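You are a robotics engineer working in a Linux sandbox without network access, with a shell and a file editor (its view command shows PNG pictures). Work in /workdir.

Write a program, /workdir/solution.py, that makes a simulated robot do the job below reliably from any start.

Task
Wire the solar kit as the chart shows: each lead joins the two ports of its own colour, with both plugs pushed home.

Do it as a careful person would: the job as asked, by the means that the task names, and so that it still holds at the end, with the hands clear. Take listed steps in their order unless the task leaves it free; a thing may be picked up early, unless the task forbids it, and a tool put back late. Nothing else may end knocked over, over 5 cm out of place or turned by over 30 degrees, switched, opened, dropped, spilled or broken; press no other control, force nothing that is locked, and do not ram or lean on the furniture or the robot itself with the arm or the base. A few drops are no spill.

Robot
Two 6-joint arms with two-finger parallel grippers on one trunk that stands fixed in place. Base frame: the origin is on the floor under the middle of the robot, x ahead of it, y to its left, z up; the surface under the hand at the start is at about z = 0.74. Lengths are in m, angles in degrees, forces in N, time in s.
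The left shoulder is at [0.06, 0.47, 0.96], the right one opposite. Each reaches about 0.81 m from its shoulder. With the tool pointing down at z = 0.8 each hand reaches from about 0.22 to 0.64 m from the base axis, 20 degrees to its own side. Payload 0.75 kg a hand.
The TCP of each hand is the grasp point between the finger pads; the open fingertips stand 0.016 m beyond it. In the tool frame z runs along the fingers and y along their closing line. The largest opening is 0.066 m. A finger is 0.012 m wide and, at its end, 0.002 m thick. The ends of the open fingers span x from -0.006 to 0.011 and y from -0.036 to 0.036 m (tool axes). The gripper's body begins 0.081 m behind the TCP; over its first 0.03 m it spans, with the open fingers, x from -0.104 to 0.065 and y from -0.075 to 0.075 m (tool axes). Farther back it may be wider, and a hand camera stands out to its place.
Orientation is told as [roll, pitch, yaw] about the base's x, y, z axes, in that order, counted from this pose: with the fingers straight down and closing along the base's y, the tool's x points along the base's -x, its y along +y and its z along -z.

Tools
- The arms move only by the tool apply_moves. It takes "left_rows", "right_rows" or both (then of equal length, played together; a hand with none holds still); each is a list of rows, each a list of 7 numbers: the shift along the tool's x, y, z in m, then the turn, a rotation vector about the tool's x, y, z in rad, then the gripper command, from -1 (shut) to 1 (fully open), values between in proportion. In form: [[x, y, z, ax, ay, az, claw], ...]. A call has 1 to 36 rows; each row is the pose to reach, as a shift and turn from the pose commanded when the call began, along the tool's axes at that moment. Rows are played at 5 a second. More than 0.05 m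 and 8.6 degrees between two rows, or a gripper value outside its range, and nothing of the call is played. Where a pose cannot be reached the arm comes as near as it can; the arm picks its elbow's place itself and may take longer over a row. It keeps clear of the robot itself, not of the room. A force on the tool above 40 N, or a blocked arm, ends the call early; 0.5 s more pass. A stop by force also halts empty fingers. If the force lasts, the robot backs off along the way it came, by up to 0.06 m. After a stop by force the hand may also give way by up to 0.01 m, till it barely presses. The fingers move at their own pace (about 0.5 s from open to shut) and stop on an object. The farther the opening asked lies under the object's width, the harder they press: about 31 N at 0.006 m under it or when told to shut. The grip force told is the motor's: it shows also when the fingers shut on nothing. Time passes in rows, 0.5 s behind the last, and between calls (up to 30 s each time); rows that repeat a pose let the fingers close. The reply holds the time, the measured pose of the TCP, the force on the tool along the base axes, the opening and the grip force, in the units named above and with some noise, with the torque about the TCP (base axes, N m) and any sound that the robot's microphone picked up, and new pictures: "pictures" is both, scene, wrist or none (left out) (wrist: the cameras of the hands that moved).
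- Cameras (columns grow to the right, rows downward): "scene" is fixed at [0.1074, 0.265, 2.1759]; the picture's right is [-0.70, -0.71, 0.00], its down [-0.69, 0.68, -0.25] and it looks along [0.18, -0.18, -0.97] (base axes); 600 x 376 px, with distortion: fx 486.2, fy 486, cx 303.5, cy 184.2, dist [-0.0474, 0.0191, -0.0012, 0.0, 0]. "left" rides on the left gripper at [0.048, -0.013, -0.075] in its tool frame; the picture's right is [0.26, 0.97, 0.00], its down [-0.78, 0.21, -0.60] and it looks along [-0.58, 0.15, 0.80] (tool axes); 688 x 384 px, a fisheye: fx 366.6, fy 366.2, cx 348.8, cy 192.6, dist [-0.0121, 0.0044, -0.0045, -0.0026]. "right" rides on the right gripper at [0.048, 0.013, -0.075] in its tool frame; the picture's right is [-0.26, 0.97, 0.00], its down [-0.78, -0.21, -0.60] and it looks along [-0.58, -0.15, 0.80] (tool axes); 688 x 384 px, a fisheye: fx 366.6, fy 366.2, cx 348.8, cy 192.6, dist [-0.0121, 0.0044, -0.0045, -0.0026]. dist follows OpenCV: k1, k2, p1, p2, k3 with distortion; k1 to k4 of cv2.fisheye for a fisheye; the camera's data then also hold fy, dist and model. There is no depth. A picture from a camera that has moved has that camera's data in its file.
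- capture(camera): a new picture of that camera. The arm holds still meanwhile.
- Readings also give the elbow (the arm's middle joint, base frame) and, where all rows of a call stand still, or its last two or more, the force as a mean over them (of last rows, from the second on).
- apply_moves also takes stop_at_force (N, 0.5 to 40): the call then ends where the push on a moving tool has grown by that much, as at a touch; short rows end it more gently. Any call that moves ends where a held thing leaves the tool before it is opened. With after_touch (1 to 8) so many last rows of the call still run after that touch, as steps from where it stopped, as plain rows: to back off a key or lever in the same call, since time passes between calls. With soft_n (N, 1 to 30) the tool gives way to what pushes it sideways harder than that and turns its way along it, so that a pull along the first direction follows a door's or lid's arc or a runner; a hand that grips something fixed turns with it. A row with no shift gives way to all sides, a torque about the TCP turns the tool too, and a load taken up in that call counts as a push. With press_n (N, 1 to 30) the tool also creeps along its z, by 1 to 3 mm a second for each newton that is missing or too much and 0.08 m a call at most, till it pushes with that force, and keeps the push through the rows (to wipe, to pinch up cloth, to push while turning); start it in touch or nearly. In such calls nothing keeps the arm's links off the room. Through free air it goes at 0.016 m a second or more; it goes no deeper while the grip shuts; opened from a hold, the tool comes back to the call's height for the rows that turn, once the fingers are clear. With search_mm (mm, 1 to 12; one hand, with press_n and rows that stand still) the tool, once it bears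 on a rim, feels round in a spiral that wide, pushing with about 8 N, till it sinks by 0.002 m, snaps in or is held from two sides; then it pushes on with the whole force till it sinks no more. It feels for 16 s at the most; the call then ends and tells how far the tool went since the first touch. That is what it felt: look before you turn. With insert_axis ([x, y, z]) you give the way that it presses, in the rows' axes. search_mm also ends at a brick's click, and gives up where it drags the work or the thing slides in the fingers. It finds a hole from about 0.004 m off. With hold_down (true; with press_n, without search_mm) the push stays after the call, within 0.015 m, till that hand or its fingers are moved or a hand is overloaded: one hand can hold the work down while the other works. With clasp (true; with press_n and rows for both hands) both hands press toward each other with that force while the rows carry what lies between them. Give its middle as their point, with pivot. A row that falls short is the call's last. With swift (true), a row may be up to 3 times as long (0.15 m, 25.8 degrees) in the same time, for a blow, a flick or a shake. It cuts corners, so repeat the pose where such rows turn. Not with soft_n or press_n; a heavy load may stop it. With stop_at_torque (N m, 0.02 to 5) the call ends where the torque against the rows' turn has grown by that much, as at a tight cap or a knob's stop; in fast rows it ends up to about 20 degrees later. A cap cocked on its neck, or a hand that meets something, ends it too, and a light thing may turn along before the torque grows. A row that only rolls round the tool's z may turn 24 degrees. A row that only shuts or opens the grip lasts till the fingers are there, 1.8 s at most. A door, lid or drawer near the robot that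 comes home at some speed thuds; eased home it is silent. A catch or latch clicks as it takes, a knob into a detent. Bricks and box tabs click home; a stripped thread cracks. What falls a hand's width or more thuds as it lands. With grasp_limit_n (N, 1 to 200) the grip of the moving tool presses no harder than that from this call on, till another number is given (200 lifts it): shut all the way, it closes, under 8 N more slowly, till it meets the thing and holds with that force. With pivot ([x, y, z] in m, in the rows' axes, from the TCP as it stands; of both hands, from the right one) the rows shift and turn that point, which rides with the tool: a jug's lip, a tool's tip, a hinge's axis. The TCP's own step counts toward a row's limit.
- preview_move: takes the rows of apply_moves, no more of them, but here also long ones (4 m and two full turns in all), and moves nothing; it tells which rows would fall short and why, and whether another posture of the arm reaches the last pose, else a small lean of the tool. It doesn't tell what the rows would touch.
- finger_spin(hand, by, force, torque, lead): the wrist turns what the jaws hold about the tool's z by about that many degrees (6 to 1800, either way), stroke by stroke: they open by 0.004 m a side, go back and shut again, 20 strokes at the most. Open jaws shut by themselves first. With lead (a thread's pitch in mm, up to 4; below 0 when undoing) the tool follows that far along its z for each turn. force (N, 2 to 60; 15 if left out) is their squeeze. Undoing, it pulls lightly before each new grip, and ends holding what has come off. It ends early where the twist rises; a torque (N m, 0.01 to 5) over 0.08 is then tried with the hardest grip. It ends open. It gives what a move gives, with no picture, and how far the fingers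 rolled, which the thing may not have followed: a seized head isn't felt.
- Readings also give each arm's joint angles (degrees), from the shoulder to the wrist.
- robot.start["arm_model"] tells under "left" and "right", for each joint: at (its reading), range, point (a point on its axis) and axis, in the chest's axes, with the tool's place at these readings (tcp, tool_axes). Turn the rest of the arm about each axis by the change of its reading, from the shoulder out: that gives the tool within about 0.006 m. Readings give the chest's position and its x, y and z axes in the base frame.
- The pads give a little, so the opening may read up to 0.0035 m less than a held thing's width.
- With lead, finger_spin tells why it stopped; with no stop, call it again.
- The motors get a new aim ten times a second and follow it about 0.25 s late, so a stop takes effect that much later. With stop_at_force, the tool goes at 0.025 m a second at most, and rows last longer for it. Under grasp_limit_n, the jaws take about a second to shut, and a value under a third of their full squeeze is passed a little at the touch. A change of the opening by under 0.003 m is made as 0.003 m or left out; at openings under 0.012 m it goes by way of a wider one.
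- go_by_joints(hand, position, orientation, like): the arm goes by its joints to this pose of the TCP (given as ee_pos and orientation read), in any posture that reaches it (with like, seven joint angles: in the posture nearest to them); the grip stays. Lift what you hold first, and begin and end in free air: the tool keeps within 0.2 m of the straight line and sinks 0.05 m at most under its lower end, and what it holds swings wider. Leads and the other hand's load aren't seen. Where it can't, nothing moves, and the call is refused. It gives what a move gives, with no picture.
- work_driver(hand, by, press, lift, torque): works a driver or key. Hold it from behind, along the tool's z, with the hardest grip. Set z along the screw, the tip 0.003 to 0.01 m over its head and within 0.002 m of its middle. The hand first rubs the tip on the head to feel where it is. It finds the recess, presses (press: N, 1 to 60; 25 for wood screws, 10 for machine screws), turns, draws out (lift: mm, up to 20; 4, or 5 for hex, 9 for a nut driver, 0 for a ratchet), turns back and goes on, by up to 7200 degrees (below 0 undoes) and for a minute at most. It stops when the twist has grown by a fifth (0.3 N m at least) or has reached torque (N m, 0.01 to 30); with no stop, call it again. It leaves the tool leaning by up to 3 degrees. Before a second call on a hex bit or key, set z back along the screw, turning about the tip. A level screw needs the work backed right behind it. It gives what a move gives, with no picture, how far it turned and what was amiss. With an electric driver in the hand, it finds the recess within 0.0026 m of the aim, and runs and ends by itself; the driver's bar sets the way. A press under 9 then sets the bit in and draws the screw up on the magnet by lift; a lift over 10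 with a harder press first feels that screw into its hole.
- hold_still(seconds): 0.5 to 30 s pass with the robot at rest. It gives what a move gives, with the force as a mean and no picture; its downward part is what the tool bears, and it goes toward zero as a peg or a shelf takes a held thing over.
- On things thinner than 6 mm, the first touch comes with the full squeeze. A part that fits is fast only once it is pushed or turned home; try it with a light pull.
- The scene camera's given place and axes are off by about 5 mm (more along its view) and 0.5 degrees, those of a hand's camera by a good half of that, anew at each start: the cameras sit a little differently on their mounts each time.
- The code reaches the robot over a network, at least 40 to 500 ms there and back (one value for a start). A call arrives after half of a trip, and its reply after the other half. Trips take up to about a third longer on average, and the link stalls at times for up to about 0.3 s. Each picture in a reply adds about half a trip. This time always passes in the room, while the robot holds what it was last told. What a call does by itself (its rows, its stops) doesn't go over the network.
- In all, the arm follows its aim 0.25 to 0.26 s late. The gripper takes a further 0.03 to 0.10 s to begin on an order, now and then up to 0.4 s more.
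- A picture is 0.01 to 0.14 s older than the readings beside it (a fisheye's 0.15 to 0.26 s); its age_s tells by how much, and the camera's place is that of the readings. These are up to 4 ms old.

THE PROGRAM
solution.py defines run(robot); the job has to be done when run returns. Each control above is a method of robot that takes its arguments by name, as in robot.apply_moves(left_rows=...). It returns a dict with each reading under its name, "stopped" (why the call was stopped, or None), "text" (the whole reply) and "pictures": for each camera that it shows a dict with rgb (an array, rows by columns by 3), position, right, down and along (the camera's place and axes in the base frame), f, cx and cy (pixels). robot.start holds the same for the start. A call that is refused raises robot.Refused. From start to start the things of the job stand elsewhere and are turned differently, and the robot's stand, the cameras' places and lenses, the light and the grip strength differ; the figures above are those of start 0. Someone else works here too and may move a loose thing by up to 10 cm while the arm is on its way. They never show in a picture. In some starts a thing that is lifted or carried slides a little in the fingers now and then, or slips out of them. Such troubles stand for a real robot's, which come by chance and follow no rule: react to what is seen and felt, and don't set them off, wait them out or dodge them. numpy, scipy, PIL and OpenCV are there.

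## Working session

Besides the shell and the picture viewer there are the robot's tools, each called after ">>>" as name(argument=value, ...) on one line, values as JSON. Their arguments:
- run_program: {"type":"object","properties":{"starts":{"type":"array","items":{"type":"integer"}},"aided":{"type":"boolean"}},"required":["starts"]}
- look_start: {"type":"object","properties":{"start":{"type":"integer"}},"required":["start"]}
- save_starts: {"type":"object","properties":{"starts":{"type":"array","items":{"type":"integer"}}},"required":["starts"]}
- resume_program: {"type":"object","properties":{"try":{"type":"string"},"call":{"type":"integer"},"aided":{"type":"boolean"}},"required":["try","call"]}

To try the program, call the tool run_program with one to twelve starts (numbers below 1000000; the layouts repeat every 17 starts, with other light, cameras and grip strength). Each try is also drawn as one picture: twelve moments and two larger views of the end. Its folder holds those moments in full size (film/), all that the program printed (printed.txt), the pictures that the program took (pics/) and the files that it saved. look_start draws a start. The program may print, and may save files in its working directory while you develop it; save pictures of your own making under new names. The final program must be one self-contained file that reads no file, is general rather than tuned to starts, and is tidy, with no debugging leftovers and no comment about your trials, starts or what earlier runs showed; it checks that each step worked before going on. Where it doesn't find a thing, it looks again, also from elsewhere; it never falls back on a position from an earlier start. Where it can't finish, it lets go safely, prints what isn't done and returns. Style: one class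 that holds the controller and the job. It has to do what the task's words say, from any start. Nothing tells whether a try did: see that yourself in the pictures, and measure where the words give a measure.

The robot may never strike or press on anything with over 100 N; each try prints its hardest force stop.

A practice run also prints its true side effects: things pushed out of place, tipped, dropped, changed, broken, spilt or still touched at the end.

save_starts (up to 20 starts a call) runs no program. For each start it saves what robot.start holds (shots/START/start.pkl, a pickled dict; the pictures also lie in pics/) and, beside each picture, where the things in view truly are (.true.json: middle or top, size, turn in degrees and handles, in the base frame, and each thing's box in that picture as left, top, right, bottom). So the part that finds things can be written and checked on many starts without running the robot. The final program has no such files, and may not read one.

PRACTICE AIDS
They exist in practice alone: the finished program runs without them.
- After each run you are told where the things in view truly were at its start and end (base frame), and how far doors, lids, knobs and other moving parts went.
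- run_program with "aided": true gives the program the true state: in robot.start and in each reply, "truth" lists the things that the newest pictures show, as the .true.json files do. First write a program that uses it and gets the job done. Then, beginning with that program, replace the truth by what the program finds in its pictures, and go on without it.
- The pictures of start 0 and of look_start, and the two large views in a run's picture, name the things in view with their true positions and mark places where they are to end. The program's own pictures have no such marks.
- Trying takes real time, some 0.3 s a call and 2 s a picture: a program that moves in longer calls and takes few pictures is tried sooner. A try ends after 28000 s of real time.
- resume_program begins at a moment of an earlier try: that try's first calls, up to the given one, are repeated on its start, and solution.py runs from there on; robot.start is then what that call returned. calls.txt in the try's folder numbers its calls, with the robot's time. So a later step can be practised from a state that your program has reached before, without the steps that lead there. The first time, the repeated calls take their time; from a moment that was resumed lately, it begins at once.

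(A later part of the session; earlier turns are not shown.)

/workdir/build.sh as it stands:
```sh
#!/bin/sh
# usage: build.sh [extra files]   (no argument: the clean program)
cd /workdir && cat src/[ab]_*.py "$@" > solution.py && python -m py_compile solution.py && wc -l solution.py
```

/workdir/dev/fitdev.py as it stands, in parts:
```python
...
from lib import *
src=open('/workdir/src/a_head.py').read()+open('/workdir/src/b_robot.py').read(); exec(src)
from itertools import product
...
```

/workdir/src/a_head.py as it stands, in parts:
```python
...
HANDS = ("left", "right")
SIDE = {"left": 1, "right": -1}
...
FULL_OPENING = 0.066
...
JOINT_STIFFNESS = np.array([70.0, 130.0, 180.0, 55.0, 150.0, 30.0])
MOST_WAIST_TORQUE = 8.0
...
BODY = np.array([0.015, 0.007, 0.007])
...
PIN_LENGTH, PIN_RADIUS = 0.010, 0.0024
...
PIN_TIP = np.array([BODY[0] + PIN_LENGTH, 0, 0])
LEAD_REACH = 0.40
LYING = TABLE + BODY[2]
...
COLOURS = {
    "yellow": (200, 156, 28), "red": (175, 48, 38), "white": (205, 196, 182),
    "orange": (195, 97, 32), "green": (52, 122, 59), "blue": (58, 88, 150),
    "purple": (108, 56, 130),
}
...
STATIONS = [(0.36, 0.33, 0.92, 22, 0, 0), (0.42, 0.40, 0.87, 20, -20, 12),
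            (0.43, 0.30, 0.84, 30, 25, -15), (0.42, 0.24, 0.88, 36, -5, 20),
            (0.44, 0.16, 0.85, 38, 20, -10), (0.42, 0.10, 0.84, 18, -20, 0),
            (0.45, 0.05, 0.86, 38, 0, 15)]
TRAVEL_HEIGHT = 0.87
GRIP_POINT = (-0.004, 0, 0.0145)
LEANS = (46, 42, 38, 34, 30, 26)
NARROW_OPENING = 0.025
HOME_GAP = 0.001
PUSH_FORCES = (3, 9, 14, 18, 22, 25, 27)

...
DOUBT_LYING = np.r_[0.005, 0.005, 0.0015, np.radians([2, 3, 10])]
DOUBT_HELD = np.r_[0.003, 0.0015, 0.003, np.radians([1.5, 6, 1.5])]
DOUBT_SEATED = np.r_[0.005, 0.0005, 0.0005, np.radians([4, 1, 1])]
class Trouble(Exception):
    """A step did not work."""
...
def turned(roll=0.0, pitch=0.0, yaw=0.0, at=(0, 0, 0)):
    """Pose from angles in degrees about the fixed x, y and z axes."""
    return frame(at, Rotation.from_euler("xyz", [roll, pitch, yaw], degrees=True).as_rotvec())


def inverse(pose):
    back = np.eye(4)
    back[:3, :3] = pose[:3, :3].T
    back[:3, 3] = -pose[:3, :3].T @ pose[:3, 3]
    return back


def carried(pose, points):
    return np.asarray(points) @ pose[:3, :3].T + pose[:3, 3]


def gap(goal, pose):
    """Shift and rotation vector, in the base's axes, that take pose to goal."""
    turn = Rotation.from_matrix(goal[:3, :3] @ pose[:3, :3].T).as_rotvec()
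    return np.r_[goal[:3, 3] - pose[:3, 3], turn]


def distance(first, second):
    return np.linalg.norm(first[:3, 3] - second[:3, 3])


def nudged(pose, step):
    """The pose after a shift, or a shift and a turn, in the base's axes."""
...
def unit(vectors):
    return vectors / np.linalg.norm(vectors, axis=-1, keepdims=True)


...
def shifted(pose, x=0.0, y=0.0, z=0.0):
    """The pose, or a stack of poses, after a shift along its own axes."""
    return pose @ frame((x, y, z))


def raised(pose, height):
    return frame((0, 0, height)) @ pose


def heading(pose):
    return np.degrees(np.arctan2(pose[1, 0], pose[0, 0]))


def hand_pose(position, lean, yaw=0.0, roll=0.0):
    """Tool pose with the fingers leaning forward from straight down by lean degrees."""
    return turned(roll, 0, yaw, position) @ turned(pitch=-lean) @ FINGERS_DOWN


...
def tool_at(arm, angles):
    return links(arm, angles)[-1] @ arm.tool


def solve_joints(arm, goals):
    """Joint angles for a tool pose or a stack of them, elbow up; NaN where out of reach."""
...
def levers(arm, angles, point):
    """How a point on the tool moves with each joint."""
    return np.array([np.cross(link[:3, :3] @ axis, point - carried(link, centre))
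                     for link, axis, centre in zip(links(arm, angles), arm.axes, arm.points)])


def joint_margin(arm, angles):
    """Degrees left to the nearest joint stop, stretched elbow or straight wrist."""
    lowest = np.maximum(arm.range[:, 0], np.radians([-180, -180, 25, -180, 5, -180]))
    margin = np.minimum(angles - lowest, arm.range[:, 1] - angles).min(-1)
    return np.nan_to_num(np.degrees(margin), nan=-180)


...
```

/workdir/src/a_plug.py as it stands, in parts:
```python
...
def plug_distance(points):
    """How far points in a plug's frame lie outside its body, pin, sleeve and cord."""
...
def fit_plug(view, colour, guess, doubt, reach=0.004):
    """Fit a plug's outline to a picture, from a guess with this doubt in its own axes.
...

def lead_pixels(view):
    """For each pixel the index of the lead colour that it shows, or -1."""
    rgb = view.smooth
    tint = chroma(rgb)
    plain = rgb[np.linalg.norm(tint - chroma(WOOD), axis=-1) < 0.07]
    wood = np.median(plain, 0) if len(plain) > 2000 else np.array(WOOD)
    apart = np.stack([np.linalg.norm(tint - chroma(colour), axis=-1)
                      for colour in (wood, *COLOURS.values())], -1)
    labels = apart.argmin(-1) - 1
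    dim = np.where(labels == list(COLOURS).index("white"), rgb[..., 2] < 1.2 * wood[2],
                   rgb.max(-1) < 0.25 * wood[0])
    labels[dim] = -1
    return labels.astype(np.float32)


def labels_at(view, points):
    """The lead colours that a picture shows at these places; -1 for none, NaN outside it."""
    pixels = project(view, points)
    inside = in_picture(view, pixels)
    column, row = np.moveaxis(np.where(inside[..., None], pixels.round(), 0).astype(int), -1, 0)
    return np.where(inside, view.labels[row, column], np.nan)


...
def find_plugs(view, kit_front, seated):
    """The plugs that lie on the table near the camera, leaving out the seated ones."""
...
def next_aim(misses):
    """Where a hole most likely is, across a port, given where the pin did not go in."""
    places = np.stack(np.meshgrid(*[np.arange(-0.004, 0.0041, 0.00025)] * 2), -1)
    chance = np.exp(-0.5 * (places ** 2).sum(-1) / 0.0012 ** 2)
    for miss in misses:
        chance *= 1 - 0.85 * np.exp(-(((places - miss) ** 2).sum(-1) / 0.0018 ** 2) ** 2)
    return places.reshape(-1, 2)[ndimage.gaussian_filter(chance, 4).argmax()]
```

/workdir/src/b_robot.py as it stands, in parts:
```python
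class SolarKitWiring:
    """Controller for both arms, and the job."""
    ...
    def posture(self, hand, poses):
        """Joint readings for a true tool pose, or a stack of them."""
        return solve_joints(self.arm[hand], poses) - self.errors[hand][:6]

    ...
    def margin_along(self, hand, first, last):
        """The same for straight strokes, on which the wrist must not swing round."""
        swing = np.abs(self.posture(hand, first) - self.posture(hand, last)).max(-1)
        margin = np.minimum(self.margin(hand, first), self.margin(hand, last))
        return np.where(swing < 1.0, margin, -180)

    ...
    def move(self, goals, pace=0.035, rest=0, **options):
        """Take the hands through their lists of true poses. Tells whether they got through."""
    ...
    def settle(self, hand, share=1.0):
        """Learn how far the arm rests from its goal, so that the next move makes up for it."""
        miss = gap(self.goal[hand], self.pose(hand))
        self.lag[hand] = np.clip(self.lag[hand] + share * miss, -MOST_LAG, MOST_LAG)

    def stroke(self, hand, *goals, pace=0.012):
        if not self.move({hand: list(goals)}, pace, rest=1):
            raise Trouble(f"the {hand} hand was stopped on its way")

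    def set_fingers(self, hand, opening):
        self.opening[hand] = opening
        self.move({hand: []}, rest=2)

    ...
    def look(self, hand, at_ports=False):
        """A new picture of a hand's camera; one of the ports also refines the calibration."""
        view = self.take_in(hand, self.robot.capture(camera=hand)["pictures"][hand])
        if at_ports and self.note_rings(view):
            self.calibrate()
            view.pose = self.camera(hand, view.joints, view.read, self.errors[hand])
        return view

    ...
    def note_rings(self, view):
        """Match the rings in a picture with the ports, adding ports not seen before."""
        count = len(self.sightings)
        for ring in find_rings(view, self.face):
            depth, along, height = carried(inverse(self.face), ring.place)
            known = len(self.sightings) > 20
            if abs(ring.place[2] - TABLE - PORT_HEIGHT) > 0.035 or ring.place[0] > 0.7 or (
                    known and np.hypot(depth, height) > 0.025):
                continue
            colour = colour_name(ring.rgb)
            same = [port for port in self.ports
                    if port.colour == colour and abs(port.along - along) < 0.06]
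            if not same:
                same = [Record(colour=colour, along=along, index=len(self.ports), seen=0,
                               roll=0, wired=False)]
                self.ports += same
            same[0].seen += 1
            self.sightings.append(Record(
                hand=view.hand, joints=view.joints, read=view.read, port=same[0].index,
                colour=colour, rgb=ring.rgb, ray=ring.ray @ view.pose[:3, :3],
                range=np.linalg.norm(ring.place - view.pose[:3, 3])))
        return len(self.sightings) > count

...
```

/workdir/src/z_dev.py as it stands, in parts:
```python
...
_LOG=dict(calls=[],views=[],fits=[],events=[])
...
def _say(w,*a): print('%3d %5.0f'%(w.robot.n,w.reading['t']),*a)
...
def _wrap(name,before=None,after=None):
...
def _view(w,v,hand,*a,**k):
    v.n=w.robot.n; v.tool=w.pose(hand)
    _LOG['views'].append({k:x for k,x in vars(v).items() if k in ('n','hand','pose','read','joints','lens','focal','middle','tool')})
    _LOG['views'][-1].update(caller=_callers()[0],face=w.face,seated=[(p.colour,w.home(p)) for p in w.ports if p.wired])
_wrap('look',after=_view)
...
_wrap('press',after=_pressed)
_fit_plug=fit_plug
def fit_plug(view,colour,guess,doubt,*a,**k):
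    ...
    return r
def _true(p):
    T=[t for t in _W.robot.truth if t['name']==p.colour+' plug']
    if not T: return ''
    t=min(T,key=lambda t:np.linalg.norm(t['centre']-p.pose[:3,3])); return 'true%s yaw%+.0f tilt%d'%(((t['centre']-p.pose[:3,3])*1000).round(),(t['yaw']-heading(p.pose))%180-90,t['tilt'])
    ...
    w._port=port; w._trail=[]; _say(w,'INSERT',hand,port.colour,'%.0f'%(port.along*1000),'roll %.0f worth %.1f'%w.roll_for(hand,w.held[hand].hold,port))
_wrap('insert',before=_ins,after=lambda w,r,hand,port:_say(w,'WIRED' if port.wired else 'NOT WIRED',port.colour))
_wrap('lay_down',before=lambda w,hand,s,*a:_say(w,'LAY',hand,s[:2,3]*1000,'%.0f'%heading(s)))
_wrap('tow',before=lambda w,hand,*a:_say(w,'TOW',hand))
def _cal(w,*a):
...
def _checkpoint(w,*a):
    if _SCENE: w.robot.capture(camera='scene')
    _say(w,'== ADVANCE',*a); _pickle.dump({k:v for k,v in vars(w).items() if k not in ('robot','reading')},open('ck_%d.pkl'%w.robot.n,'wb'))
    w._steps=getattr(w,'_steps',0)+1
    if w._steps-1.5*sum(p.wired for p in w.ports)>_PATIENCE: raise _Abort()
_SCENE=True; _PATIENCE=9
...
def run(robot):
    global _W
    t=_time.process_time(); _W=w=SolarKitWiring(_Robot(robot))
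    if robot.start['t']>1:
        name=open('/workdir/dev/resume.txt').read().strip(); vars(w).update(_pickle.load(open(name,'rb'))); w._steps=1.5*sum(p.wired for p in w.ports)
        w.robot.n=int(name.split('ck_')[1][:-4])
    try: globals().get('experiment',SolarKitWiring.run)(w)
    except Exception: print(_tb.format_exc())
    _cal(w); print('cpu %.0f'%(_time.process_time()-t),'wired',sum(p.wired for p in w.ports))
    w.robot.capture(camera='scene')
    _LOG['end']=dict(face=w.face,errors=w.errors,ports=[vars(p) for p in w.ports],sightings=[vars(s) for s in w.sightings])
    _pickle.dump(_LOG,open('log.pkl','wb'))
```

View /workdir/dev/v.png

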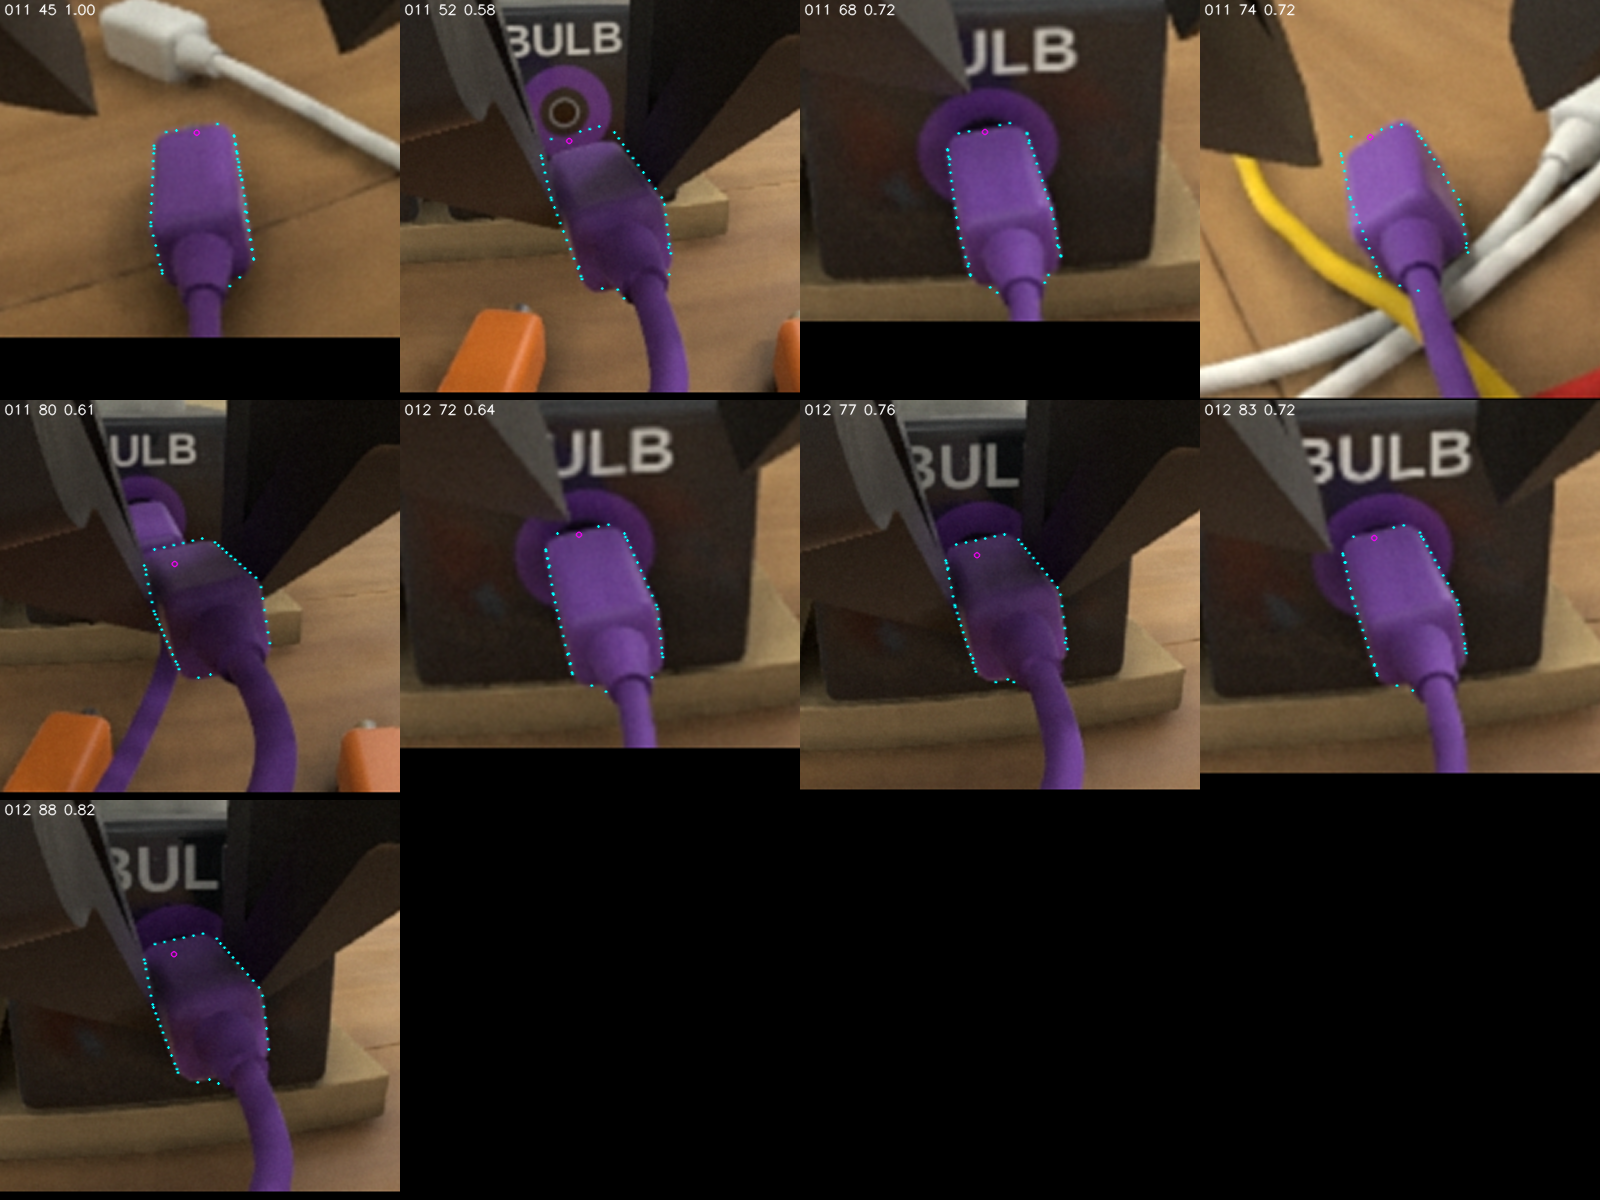

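```bash
cd /workdir && cp src/b_zjob.py dev/b_zjob_v2.py && python - <<'E'
s=open('src/a_head.py').read()
s=s.replace('''DOUBT_HELD =''','''DOUBT_PROPPED = np.r_[0.004, 0.004, 0.003, np.radians([12, 7, 10])]
DOUBT_HELD =''')
s=s.replace('''PUSH_FORCES = (3, 9, 14, 18, 22, 25, 27)''','''PUSH_FORCES = (3, 8, 13, 17, 21, 24, 27)
FINGERTIP = (-0.006, 0, 0.016)''')
s=s.replace('''def hand_pose(position''','''def lean_of(hold):
    return np.degrees(np.arctan2(hold[0, 2], -hold[2, 2]))


def hand_pose(position''')
open('src/a_head.py','w').write(s)
s=open('src/a_plug.py').read()
s=s.replace('''def lead_pixels(view):''','''def best_fit(view, colour, likely, doubt, others, wider):
    """Fit from the likely pose and, if that fits poorly, from other guesses with a wider doubt."""
    best = fit_plug(view, colour, likely, doubt)
    if best.score < 0.8:
        other = max((fit_plug(view, colour, guess, wider) for guess in others),
                    key=lambda plug: plug.score)
        best = other if other.score > best.score + 0.08 else best
    return best


def lead_pixels(view):''')
open('src/a_plug.py','w').write(s)
s=open('src/b_robot.py').read()
s=s.replace("roll=0, wired=False)]","roll=0, grip=None, home=False)]")
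open('src/b_robot.py','w').write(s)
E
cat > src/b_zjob.py <<'E'

    def survey_kit(self):
        """Look at the ports from many sides, which calibrates both arms."""
        routes = {"left": STATIONS, "right": STATIONS[:1] + STATIONS[:0:-1]}
        for stations in zip(*routes.values()):
            self.move({hand: [hand_pose((x, SIDE[hand] * y, z), lean, SIDE[hand] * yaw,
                                        SIDE[hand] * roll)]
                       for hand, (x, y, z, lean, yaw, roll) in zip(HANDS, stations)}, rest=2)
            for hand in HANDS:
                self.look(hand, at_ports=True)
        places = np.sort([port.along for colour in COLOURS for port in self.ports_of(colour)])
        self.middle = np.median(places)

    def ports_of(self, colour):
        """The two ports of a colour, from left to right."""
        ports = sorted((port for port in self.ports if port.colour == colour),
                       key=lambda port: -port.seen)
        return sorted(ports[:2], key=lambda port: -port.along)

    def home(self, port, roll=None):
        """The pose of a plug that is pushed home in a port."""
        return self.face @ turned(port.roll if roll is None else roll,
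                                  at=(-BODY[0] - HOME_GAP, port.along, 0))

    # ------------------------------------------------------------ getting about

    def travel(self, hand, *goals):
        """Up, across and down to the goals, with the other hand out of the way."""
        other = HANDS[hand == "left"]
        if SIDE[hand] * (goals[-1][1, 3] - self.goal[other][1, 3]) < 0.38:
            self.park(other)
        self.lag[hand] = np.zeros(6)
        route = [pose.copy() for pose in (self.pose(hand), goals[0])]
        for pose in route:
            pose[0, 3] = min(pose[0, 3], self.face[0, 3] - 0.06)
            pose[2, 3] = max(pose[2, 3], TRAVEL_HEIGHT)
        route = [pose for pose in route if not np.isnan(self.posture(hand, pose)).any()]
        self.stroke(hand, *route, *goals, pace=0.03 if hand in self.held else 0.042)

    def park(self, hand):
        self.travel(hand, hand_pose((0.35, SIDE[hand] * 0.44, 0.92), 0))

    # ------------------------------------------------------------ finding plugs

    def scan(self, place, slant=0.0):
        """Look down on a place on the table and note the plugs that lie there."""
        options = []
        for hand, yaw, back in product(HANDS, (0, -20, 20, -40, 40), (0.07, 0.10, 0.04)):
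            pose = shifted(hand_pose((*place[:2], LYING), 0, yaw), back, -SIDE[hand] * 0.02, -0.17)
            pose[0, 3] = np.clip(pose[0, 3], 0.26, self.face[0, 3] - 0.1)
            cost = distance(pose, self.goal[hand]) + abs(yaw - slant) / 100 + 8 * abs(back - 0.07)
            options.append((self.margin(hand, pose) < 3, cost, hand, pose))
        *_, hand, pose = min(options, key=lambda option: option[:2])
        self.opening[hand] = FULL_OPENING
        self.travel(hand, pose)
        view = self.look(hand)
        seated = [Record(colour=port.colour, pose=self.home(port))
                  for port in self.ports if port.grip]
        view.plugs = find_plugs(view, self.face[0, 3], seated)
        for plug in view.plugs:
            plug.aside = np.linalg.norm(plug.pose[:2, 3] - place[:2])
        self.loose = view.plugs + [
            old for old in self.loose
            if all(new.colour != old.colour or distance(new.pose, old.pose) > 0.03
                   for new in view.plugs)]
        return view

    def find(self, colour):
        """The loose plugs of a colour as they lie now, from left to right."""
        filled = [port for port in self.ports_of(colour) if port.grip]
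        wanted = 2 - len(filled)
        hints = [plug.pose[:2, 3] for plug in self.loose if plug.colour == colour][:wanted]
        if hints and np.ptp(hints, axis=0).max() < 0.12:
            hints = [np.mean(hints, 0)]
        likely = np.mean(hints, 0) if hints else np.array([0.42, filled[0].along if filled else 0])
        elsewhere = [np.array([0.42, y]) for y in np.arange(-0.48, 0.5, 0.16)
                     if all(abs(y - port.along) < LEAD_REACH + 0.1 for port in filled)]
        elsewhere.sort(key=lambda place: np.linalg.norm(place - likely))
        looks = [(place, 0) for place in hints + elsewhere]
        looks += [(place - (0.1, 0), 40 * np.sign(place[1])) for place in elsewhere]
        found = []
        for count, (place, slant) in enumerate(looks, 1):
            plugs = [plug for plug in self.scan(place, slant).plugs if plug.colour == colour]
            if plugs and min(plug.aside for plug in plugs) > 0.09:
                nearest = min(plugs, key=lambda plug: plug.aside).pose[:2, 3]
                plugs = [plug for plug in self.scan(nearest, slant).plugs if plug.colour == colour]
            found += [plug for plug in plugs
                      if all(distance(plug.pose, other.pose) > 0.012 for other in found)]
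            if len(found) >= wanted or (found and count >= len(hints)):
                found = sorted(found, key=lambda plug: -plug.score)[:wanted]
                self.loose = found + [plug for plug in self.loose if plug.colour != colour]
                return sorted(found, key=lambda plug: -plug.pose[1, 3])
        raise Trouble(f"no loose {colour} plug was found")

    # ------------------------------------------------------------ planning

    def grips(self, hand, poses, leans, turns=(0,)):
        """Ways to grip plugs at these poses: the hold, the twist that eases it and its worth."""
        options = []
        for lean, turn, twist in product(leans, turns, (0, -9, 9)):
            hold = hand_pose(GRIP_POINT, lean, turn)
            grasp = poses @ turned(yaw=twist) @ hold
            margin = self.margin_along(hand, shifted(grasp, z=-0.05), grasp)
            worth = np.minimum(margin, 10) - 0.15 * abs(lean - 42) - 0.4 * abs(twist) - turn / 60
            options.append(Record(hand=hand, hold=hold, twist=twist,
                                  worth=np.where(margin > 2, worth, -np.inf)))
        return options

    def roll_for(self, hand, hold, port):
        """The roll about the pin that suits the arm best at a port, and its worth."""
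        rolls = np.arange(-30, 31, 10)
        homes = np.array([self.home(port, roll) for roll in rolls])
        margin = self.margin_along(hand, shifted(homes, -0.075) @ hold, homes @ hold)
        pushing = joint_margin(self.arm[hand], self.posture(hand, shifted(homes, 0.015) @ hold))
        margin = np.minimum(margin, pushing)
        worth = np.where(margin > 3, np.minimum(margin, 12) - 0.15 * np.abs(rolls), -np.inf)
        return rolls[worth.argmax()], worth.max()

    def direct_grips(self, poses, port):
        """Grips with which plugs at these poses can go straight into the port."""
        options = [grip for hand in HANDS for grip in self.grips(hand, poses, LEANS)]
        for grip in options:
            if grip.worth.max() > -np.inf:
                grip.worth = grip.worth + self.roll_for(grip.hand, grip.hold, port)[1]
        return options

    def direct_grip(self, plug, port):
        best = max(self.direct_grips(plug.pose, port), key=lambda grip: grip.worth)
        return best if best.worth > -np.inf else None

    # ------------------------------------------------------------ handling a plug

    def close_on(self, hand, plug, hold, twist=0):
        """Bring the open fingers down along their own line and grip the plug by its sides."""
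        for back in (0.026, 0.010, 0):
            self.stroke(hand, shifted(plug.pose @ turned(yaw=twist) @ hold, z=-back))
            self.settle(hand, 0.6)
        self.set_fingers(hand, 0.0)
        if not 0.0115 < self.reading[hand + "_opening"] < 0.0145:
            raise Trouble(f"the {plug.colour} plug is not squarely in the fingers")
        self.held[hand] = Record(colour=plug.colour, hold=hold.copy())
        self.held[hand].hold[[0, 2], 3] = (inverse(plug.pose) @ self.pose(hand))[[0, 2], 3]

    def pick(self, plug, grip):
        """Look at a lying plug from close by and grip it."""
        hand, above = grip.hand, plug.pose @ turned(yaw=grip.twist) @ grip.hold
        self.opening[hand] = NARROW_OPENING + 0.0004 * abs(grip.twist)
        self.travel(hand, shifted(above, z=-0.09), shifted(above, z=-0.05))
        self.settle(hand)
        propped = [raised(plug.pose, 0.002) @ turned(roll, pitch)
                   for roll, pitch in product((-28, 0, 28), (0, 10))]
        seen = best_fit(self.look(hand), plug.colour, plug.pose, DOUBT_LYING, propped, DOUBT_PROPPED)
        if seen.score < 0.55:
            raise Trouble(f"the {plug.colour} plug is not where it was")
        seen.pose = turned(yaw=heading(seen.pose), at=seen.pose[:3, 3])
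        seen.pose[2, 3] = max(seen.pose[2, 3], LYING)
        self.close_on(hand, seen, grip.hold, grip.twist)
        self.loose = [other for other in self.loose if other is not plug]

    def held_pose(self, hand):
        return self.pose(hand) @ inverse(self.held[hand].hold)

    def measure_hold(self, hand, at_ports=False):
        """Look how the plug sits in the fingers."""
        held = self.held[hand]
        if self.reading[hand + "_opening"] < 0.008:
            raise Trouble(f"the {held.colour} plug has slipped out")
        view = self.look(hand, at_ports)
        slid = [self.held_pose(hand) @ turned(pitch=pitch, at=(x, 0, 0))
                for x, pitch in product((-0.006, 0, 0.006), (-20, 0, 20))]
        plug = best_fit(view, held.colour, self.held_pose(hand), DOUBT_HELD, slid, DOUBT_HELD)
        if plug.score < 0.5:
            raise Trouble(f"the {held.colour} plug has slipped")
        held.hold = inverse(plug.pose) @ self.pose(hand)

    def let_go(self, hand):
        """Open the fingers and draw them back along their own line."""
        self.set_fingers(hand, NARROW_OPENING)
        self.held.pop(hand, None)
        self.move({hand: [shifted(self.pose(hand), z=-0.055)]}, pace=0.015, rest=1)

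    def lay_down(self, hand, spot):
        held = self.held[hand]
        self.travel(hand, raised(spot, 0.04) @ held.hold)
        self.settle(hand)
        self.measure_hold(hand)
        self.stroke(hand, raised(spot, 0.015) @ held.hold)
        self.settle(hand, 0.6)
        self.stroke(hand, raised(spot, 0.001) @ held.hold)
        self.let_go(hand)
        self.loose.insert(0, Record(colour=held.colour, pose=spot))

    def give_up(self, hand):
        """Set down what a hand holds where it is, clear of the kit, and open the fingers."""
        if hand in self.held:
            spot = self.held_pose(hand)
            spot[0, 3], spot[2, 3] = min(spot[0, 3], self.face[0, 3] - 0.11), LYING + 0.006
            self.loose.insert(0, Record(colour=self.held[hand].colour, pose=spot))
            lowered = spot @ self.held[hand].hold
            if self.reading[hand + "_opening"] > 0.004 and self.margin(hand, lowered) > 0:
                self.move({hand: [raised(lowered, 0.03), lowered]}, pace=0.015, rest=1)
        if self.opening[hand] < NARROW_OPENING:
            self.let_go(hand)

    def tow(self, hand, mate, far):
        """Carry the held plug as near to y = far as it goes, so that its cord draws its mate."""
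        start = self.held_pose(hand)[1, 3]
        spots = np.array([turned(yaw=yaw, at=(x, y, TRAVEL_HEIGHT - 0.02))
                          for y in np.linspace(np.clip(far, -0.52, 0.52), start, 30)
                          for yaw in np.sign(far - start) * np.array([0, 30, 60])
                          for x in (0.39, 0.34)])
        spot = spots[(self.margin(hand, spots @ self.held[hand].hold) > 5).argmax()]
        self.travel(hand, spot @ self.held[hand].hold)
        slack = LEAD_REACH - distance(spot, mate.pose)
        if slack < 0:
            mate.pose = nudged(mate.pose, slack * unit((mate.pose - spot)[:3, 3]) * (1, 1, 0))

    # ------------------------------------------------------------ pushing a plug home

    def pin_at(self, hand, port):
        """How far the held pin is short of home, and how far across the port's axis."""
        x, *across = carried(inverse(self.home(port)) @ self.held_pose(hand), PIN_TIP) - PIN_TIP
        return -x, np.array(across)

    def holding(self, hand, port, short, across=(0, 0)):
        """The tool's pose that holds the plug there."""
        return shifted(self.home(port), -short, *across) @ self.held[hand].hold

    def press(self, hand, port, short, across, force):
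        """Push along the pin, by aiming each soft joint as far on as that force bends it."""
        arm, (ahead, aside) = self.arm[hand], self.face[:3, :2].T
        angles = solve_joints(arm, self.holding(hand, port, short, across))
        lever = levers(arm, angles, carried(self.held_pose(hand), PIN_TIP))
        waist = force * lever[0] @ ahead
        excess = waist - np.clip(waist, -MOST_WAIST_TORQUE, MOST_WAIST_TORQUE)
        load = force * ahead - aside * excess / (lever[0] @ aside)
        return self.move({hand: [tool_at(arm, angles + lever @ load / JOINT_STIFFNESS)]}, 0.008, 1)

    def push(self, hand, port, aim):
        """Push ever harder till the plug snaps in, unless the pin has missed the hole."""
        short, across = min(self.pin_at(hand, port)[0], PIN_LENGTH), aim
        for force in PUSH_FORCES:
            free = self.press(hand, port, min(short, PIN_LENGTH) - 0.001, (across + aim) / 2, force)
            before, (short, across) = short, self.pin_at(hand, port)
            snapped = "snap" in self.reading["text"]
            stuck = force > PUSH_FORCES[0] and before - short < 0.0004
            if snapped or not free or stuck and (
                    short > 0.0075 or np.linalg.norm(self.reading[hand + "_force"]) > 34):
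                break
        self.press(hand, port, short, across, 0)
        return snapped, short, across

    def insert(self, hand, port):
        """Line the held plug up with the port and push it in; after a miss, try beside it."""
        held = self.held[hand]
        port.roll, _ = self.roll_for(hand, held.hold, port)
        self.travel(hand, raised(self.holding(hand, port, 0.09), 0.03),
                    self.holding(hand, port, 0.075))
        misses = []
        while True:
            self.settle(hand)
            self.measure_hold(hand, at_ports=True)
            port.roll, worth = self.roll_for(hand, held.hold, port)
            if worth == -np.inf or carried(held.hold, FINGERTIP)[0] > BODY[0] + 0.004:
                raise Trouble(f"the {held.colour} plug sits badly in the fingers")
            aim = next_aim(misses)
            for short, share in ((0.045, 1), (0.026, 0.7), (0.020, 0.5), (0.0165, 0.5), (0.0135, 0.5)):
                self.stroke(hand, self.holding(hand, port, short, aim), pace=0.009)
                self.settle(hand, share)
            self.stroke(hand, self.holding(hand, port, PIN_LENGTH, aim))
            snapped, short, across = self.push(hand, port, aim)
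            if snapped or short < 0.005:
                break
            misses.append(across)
            self.stroke(hand, self.holding(hand, port, 0.075), pace=0.015)
            if len(misses) > 5:
                raise Trouble(f"the {held.colour} plug did not find its hole")
        port.grip = Record(hand=hand, hold=hand_pose(GRIP_POINT, lean_of(held.hold)))
        self.let_go(hand)
        self.check(port, snapped)

    def check(self, port, pushed_home):
        """Look whether a plug is in the port, and how deep."""
        plug = fit_plug(self.look(port.grip.hand), port.colour, self.home(port), DOUBT_SEATED)
        short = -(inverse(self.home(port)) @ plug.pose)[0, 3]
        port.home = pushed_home and short < 0.0015 and plug.score > 0.4
        if plug.score <= 0.4:
            self.loose.insert(0, Record(colour=port.colour, pose=shifted(self.home(port), -0.04)))
            port.grip = None
        return Record(colour=port.colour, pose=shifted(self.home(port), -short))

    def push_again(self, port):
        """A plug that is gripped askew binds in its port; a new grip frees it."""
        hand, hold = port.grip.hand, port.grip.hold
        self.opening[hand] = NARROW_OPENING
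        self.travel(hand, *(shifted(self.home(port) @ hold, z=-back) for back in (0.09, 0.05)))
        self.settle(hand)
        plug = self.check(port, False)
        if port.grip:
            self.close_on(hand, plug, hold)
            snapped, short, _ = self.push(hand, port, np.zeros(2))
            self.let_go(hand)
            self.check(port, snapped or short < 0.0003)

    # ------------------------------------------------------------ the job

    def relay(self, plug, mate, port):
        """Lay a plug on a free spot from which a hand can take it to its port."""
        spots = np.array([turned(yaw=yaw, at=(x, y, LYING)) for yaw in (-40, -20, 0, 20, 40)
                          for x in np.arange(0.30, self.face[0, 3] - 0.08, 0.015)
                          for y in np.arange(-0.12, 0.121, 0.01)])
        onward = 50 * np.sign(port.along) * spots[:, 1, 3]
        for swing in (0, 25 * np.sign(port.along)):
            grips = self.direct_grips(spots @ turned(yaw=swing), port)
            onward += np.max([grip.worth for grip in grips], 0).clip(-np.inf if not swing else -8) / 2
        view = self.scan(np.array([0.40, 0.0]))
        near = np.array(list(product(np.arange(-0.04, 0.031, 0.002), np.arange(-0.03, 0.031, 0.002),
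                                     [-0.004], [1])))
        taken = ~(labels_at(view, np.einsum("nij,kj->nki", spots, near)[..., :3]) < 0)
        room = np.where(taken, plug_distance(near[:, :3]), 0.02).min(1)
        best = Record(worth=-np.inf)
        for hand in HANDS:
            for grip in self.grips(hand, plug.pose, LEANS[::2] + (20, 10, 0), (0, 180)):
                if grip.worth > -np.inf:
                    grasps = spots @ grip.hold
                    margin = self.margin_along(hand, raised(grasps, 0.04), grasps)
                    worth = grip.worth + onward + np.minimum(margin, 10) + 1000 * room
                    worth = np.where(margin > 2, worth, -np.inf)
                    if worth.max() > best.worth:
                        best = Record(worth=worth.max(), grip=grip, spot=spots[worth.argmax()])
        if best.worth == -np.inf:
            raise Trouble(f"no hand can take the {plug.colour} plug")
        self.pick(plug, best.grip)
        if mate and distance(mate.pose, best.spot) > LEAD_REACH - 0.1:
            self.tow(best.grip.hand, mate, 0.2 * np.sign(port.along))
        self.lay_down(best.grip.hand, best.spot)

    def advance(self, colour, attempt):
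        """Take one plug of a lead to its port, or nearer to it. The farther port comes first."""
        ports = [port for port in self.ports_of(colour) if not port.home]
        for port in ports:
            if port.grip:
                return self.push_again(port)
        plugs = self.find(colour)
        middle = np.mean([plug.pose[1, 3] for plug in plugs])
        port, *other = sorted(ports, key=lambda port: -abs(port.along - middle))
        for plug in plugs:
            plug.grip = self.direct_grip(plug, port)
        plug, *mates = sorted(plugs, key=lambda plug: plug.crowding - 0.2 * (plug.grip is not None)
                              + abs(plug.pose[1, 3] - port.along) / 2)
        if not plug.grip:
            if mates and attempt % 2:
                plug, mates = mates[0], [plug]
            return self.relay(plug, mates[0] if mates else None, port)
        self.pick(plug, plug.grip)
        for mate, next_port in zip(mates, other):
            side = SIDE[plug.grip.hand]
            way = side * (next_port.along - mate.pose[1, 3])
            if way > 0.15 or way > 0 and not self.direct_grip(mate, next_port):
                self.tow(plug.grip.hand, mate, next_port.along + side * LEAD_REACH)
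        self.insert(plug.grip.hand, port)

    def wire(self, colour):
        for attempt in range(7):
            if all(port.home for port in self.ports_of(colour)):
                return
            try:
                self.advance(colour, attempt)
            except Trouble as trouble:
                print(trouble)
                for hand in HANDS:
                    self.give_up(hand)

    def way(self, colour):
        """How far a lead lies from its ports."""
        places = [plug.pose[1, 3] for plug in self.loose if plug.colour == colour] or [1.0]
        return abs(np.median(places) - np.mean([port.along for port in self.ports_of(colour)]))

    def run(self):
        if not self.ports:
            self.survey_kit()
            for y in (0.0, 0.2, 0.4, -0.2, -0.4):
                self.scan(np.array([0.42, y]))
            self.order = sorted(COLOURS, key=self.way)
        for colour in self.order:
            self.wire(colour)
        for hand in HANDS:
            self.park(hand)


def run(robot):
    SolarKitWiring(robot).run()
E
python - <<'E'
s=open('/workdir/src/z_dev.py').read()
s=s.replace("if p.wired]","if p.grip]").replace("sum(p.wired for","sum(p.home for")
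s=s.replace("""_wrap('insert',before=_ins,after=lambda w,r,hand,port:_say(w,'WIRED' if port.wired else 'NOT WIRED',port.colour))""",
"""_wrap('insert',before=_ins)
def _again(w,port):
    w._port=port; w._trail=[]; _say(w,'AGAIN',port.colour)
_wrap('push_again',before=_again)
_wrap('check',after=lambda w,r,port,*a:_say(w,'WIRED' if port.home else 'STARTED' if port.grip else 'EMPTY',port.colour))
def _held_picture(w,r,hand,port,aim):
    if r[0] and _HELD_PICTURE:
        v=w.look(hand); _LOG['events'].append(dict(kind='snap',n=w.robot.n,hand=hand,colour=port.colour,home=w.home(port),tool=w.pose(hand),hold=w.held[hand].hold))
_HELD_PICTURE=True
_wrap('push',after=_held_picture)""")
old=s[s.index("_fit_plug=fit_plug"):s.index("def _true(p)")]
new='''def _logfit(name):
    f=globals()[name]
    def g(view,colour,guess,doubt,*a,**k):
        r=f(view,colour,guess,doubt,*a,**k); caller=_sys._getframe(1).f_code.co_name
        if caller in ('best_fit','<genexpr>'): return r
        _LOG['fits'].append(dict(n=getattr(view,'n',None) or _W.robot.n,caller=caller,colour=colour,guess=guess,doubt=doubt,pose=r.pose,score=r.score))
        if caller!='find_plugs':
            d=gap(inverse(guess)@r.pose,np.eye(4)); print('%3d       '%_W.robot.n,'    fit',caller,colour,'%.2f'%r.score,d[:3]*1000,np.degrees(d[3:]),_true(r))
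        return r
    globals()[name]=g
_logfit('fit_plug'); _logfit('best_fit')
'''
s=s.replace(old,new)
s=s.replace("_wrap('tow',before=lambda w,hand,*a:_say(w,'TOW',hand))","_wrap('tow',after=lambda w,r,hand,mate,far:_say(w,'TOW',hand,'%.0f'%(far*1000),w.held_pose(hand)[:3,3]*1000,'%.0f'%heading(w.held_pose(hand))))")
s=s.replace("    t=_time.process_time(); _W=w=","    t=_time.process_time(); print(_time.ctime()); _W=w=").replace("print('cpu %.0f'%(_time.process_time()-t),","print(_time.ctime(),'cpu %.0f'%(_time.process_time()-t),")
open('/workdir/src/z_dev.py','w').write(s)
E
cd /workdir && ./build.sh src/z_dev.py
```

```text
1211 solution.py
```

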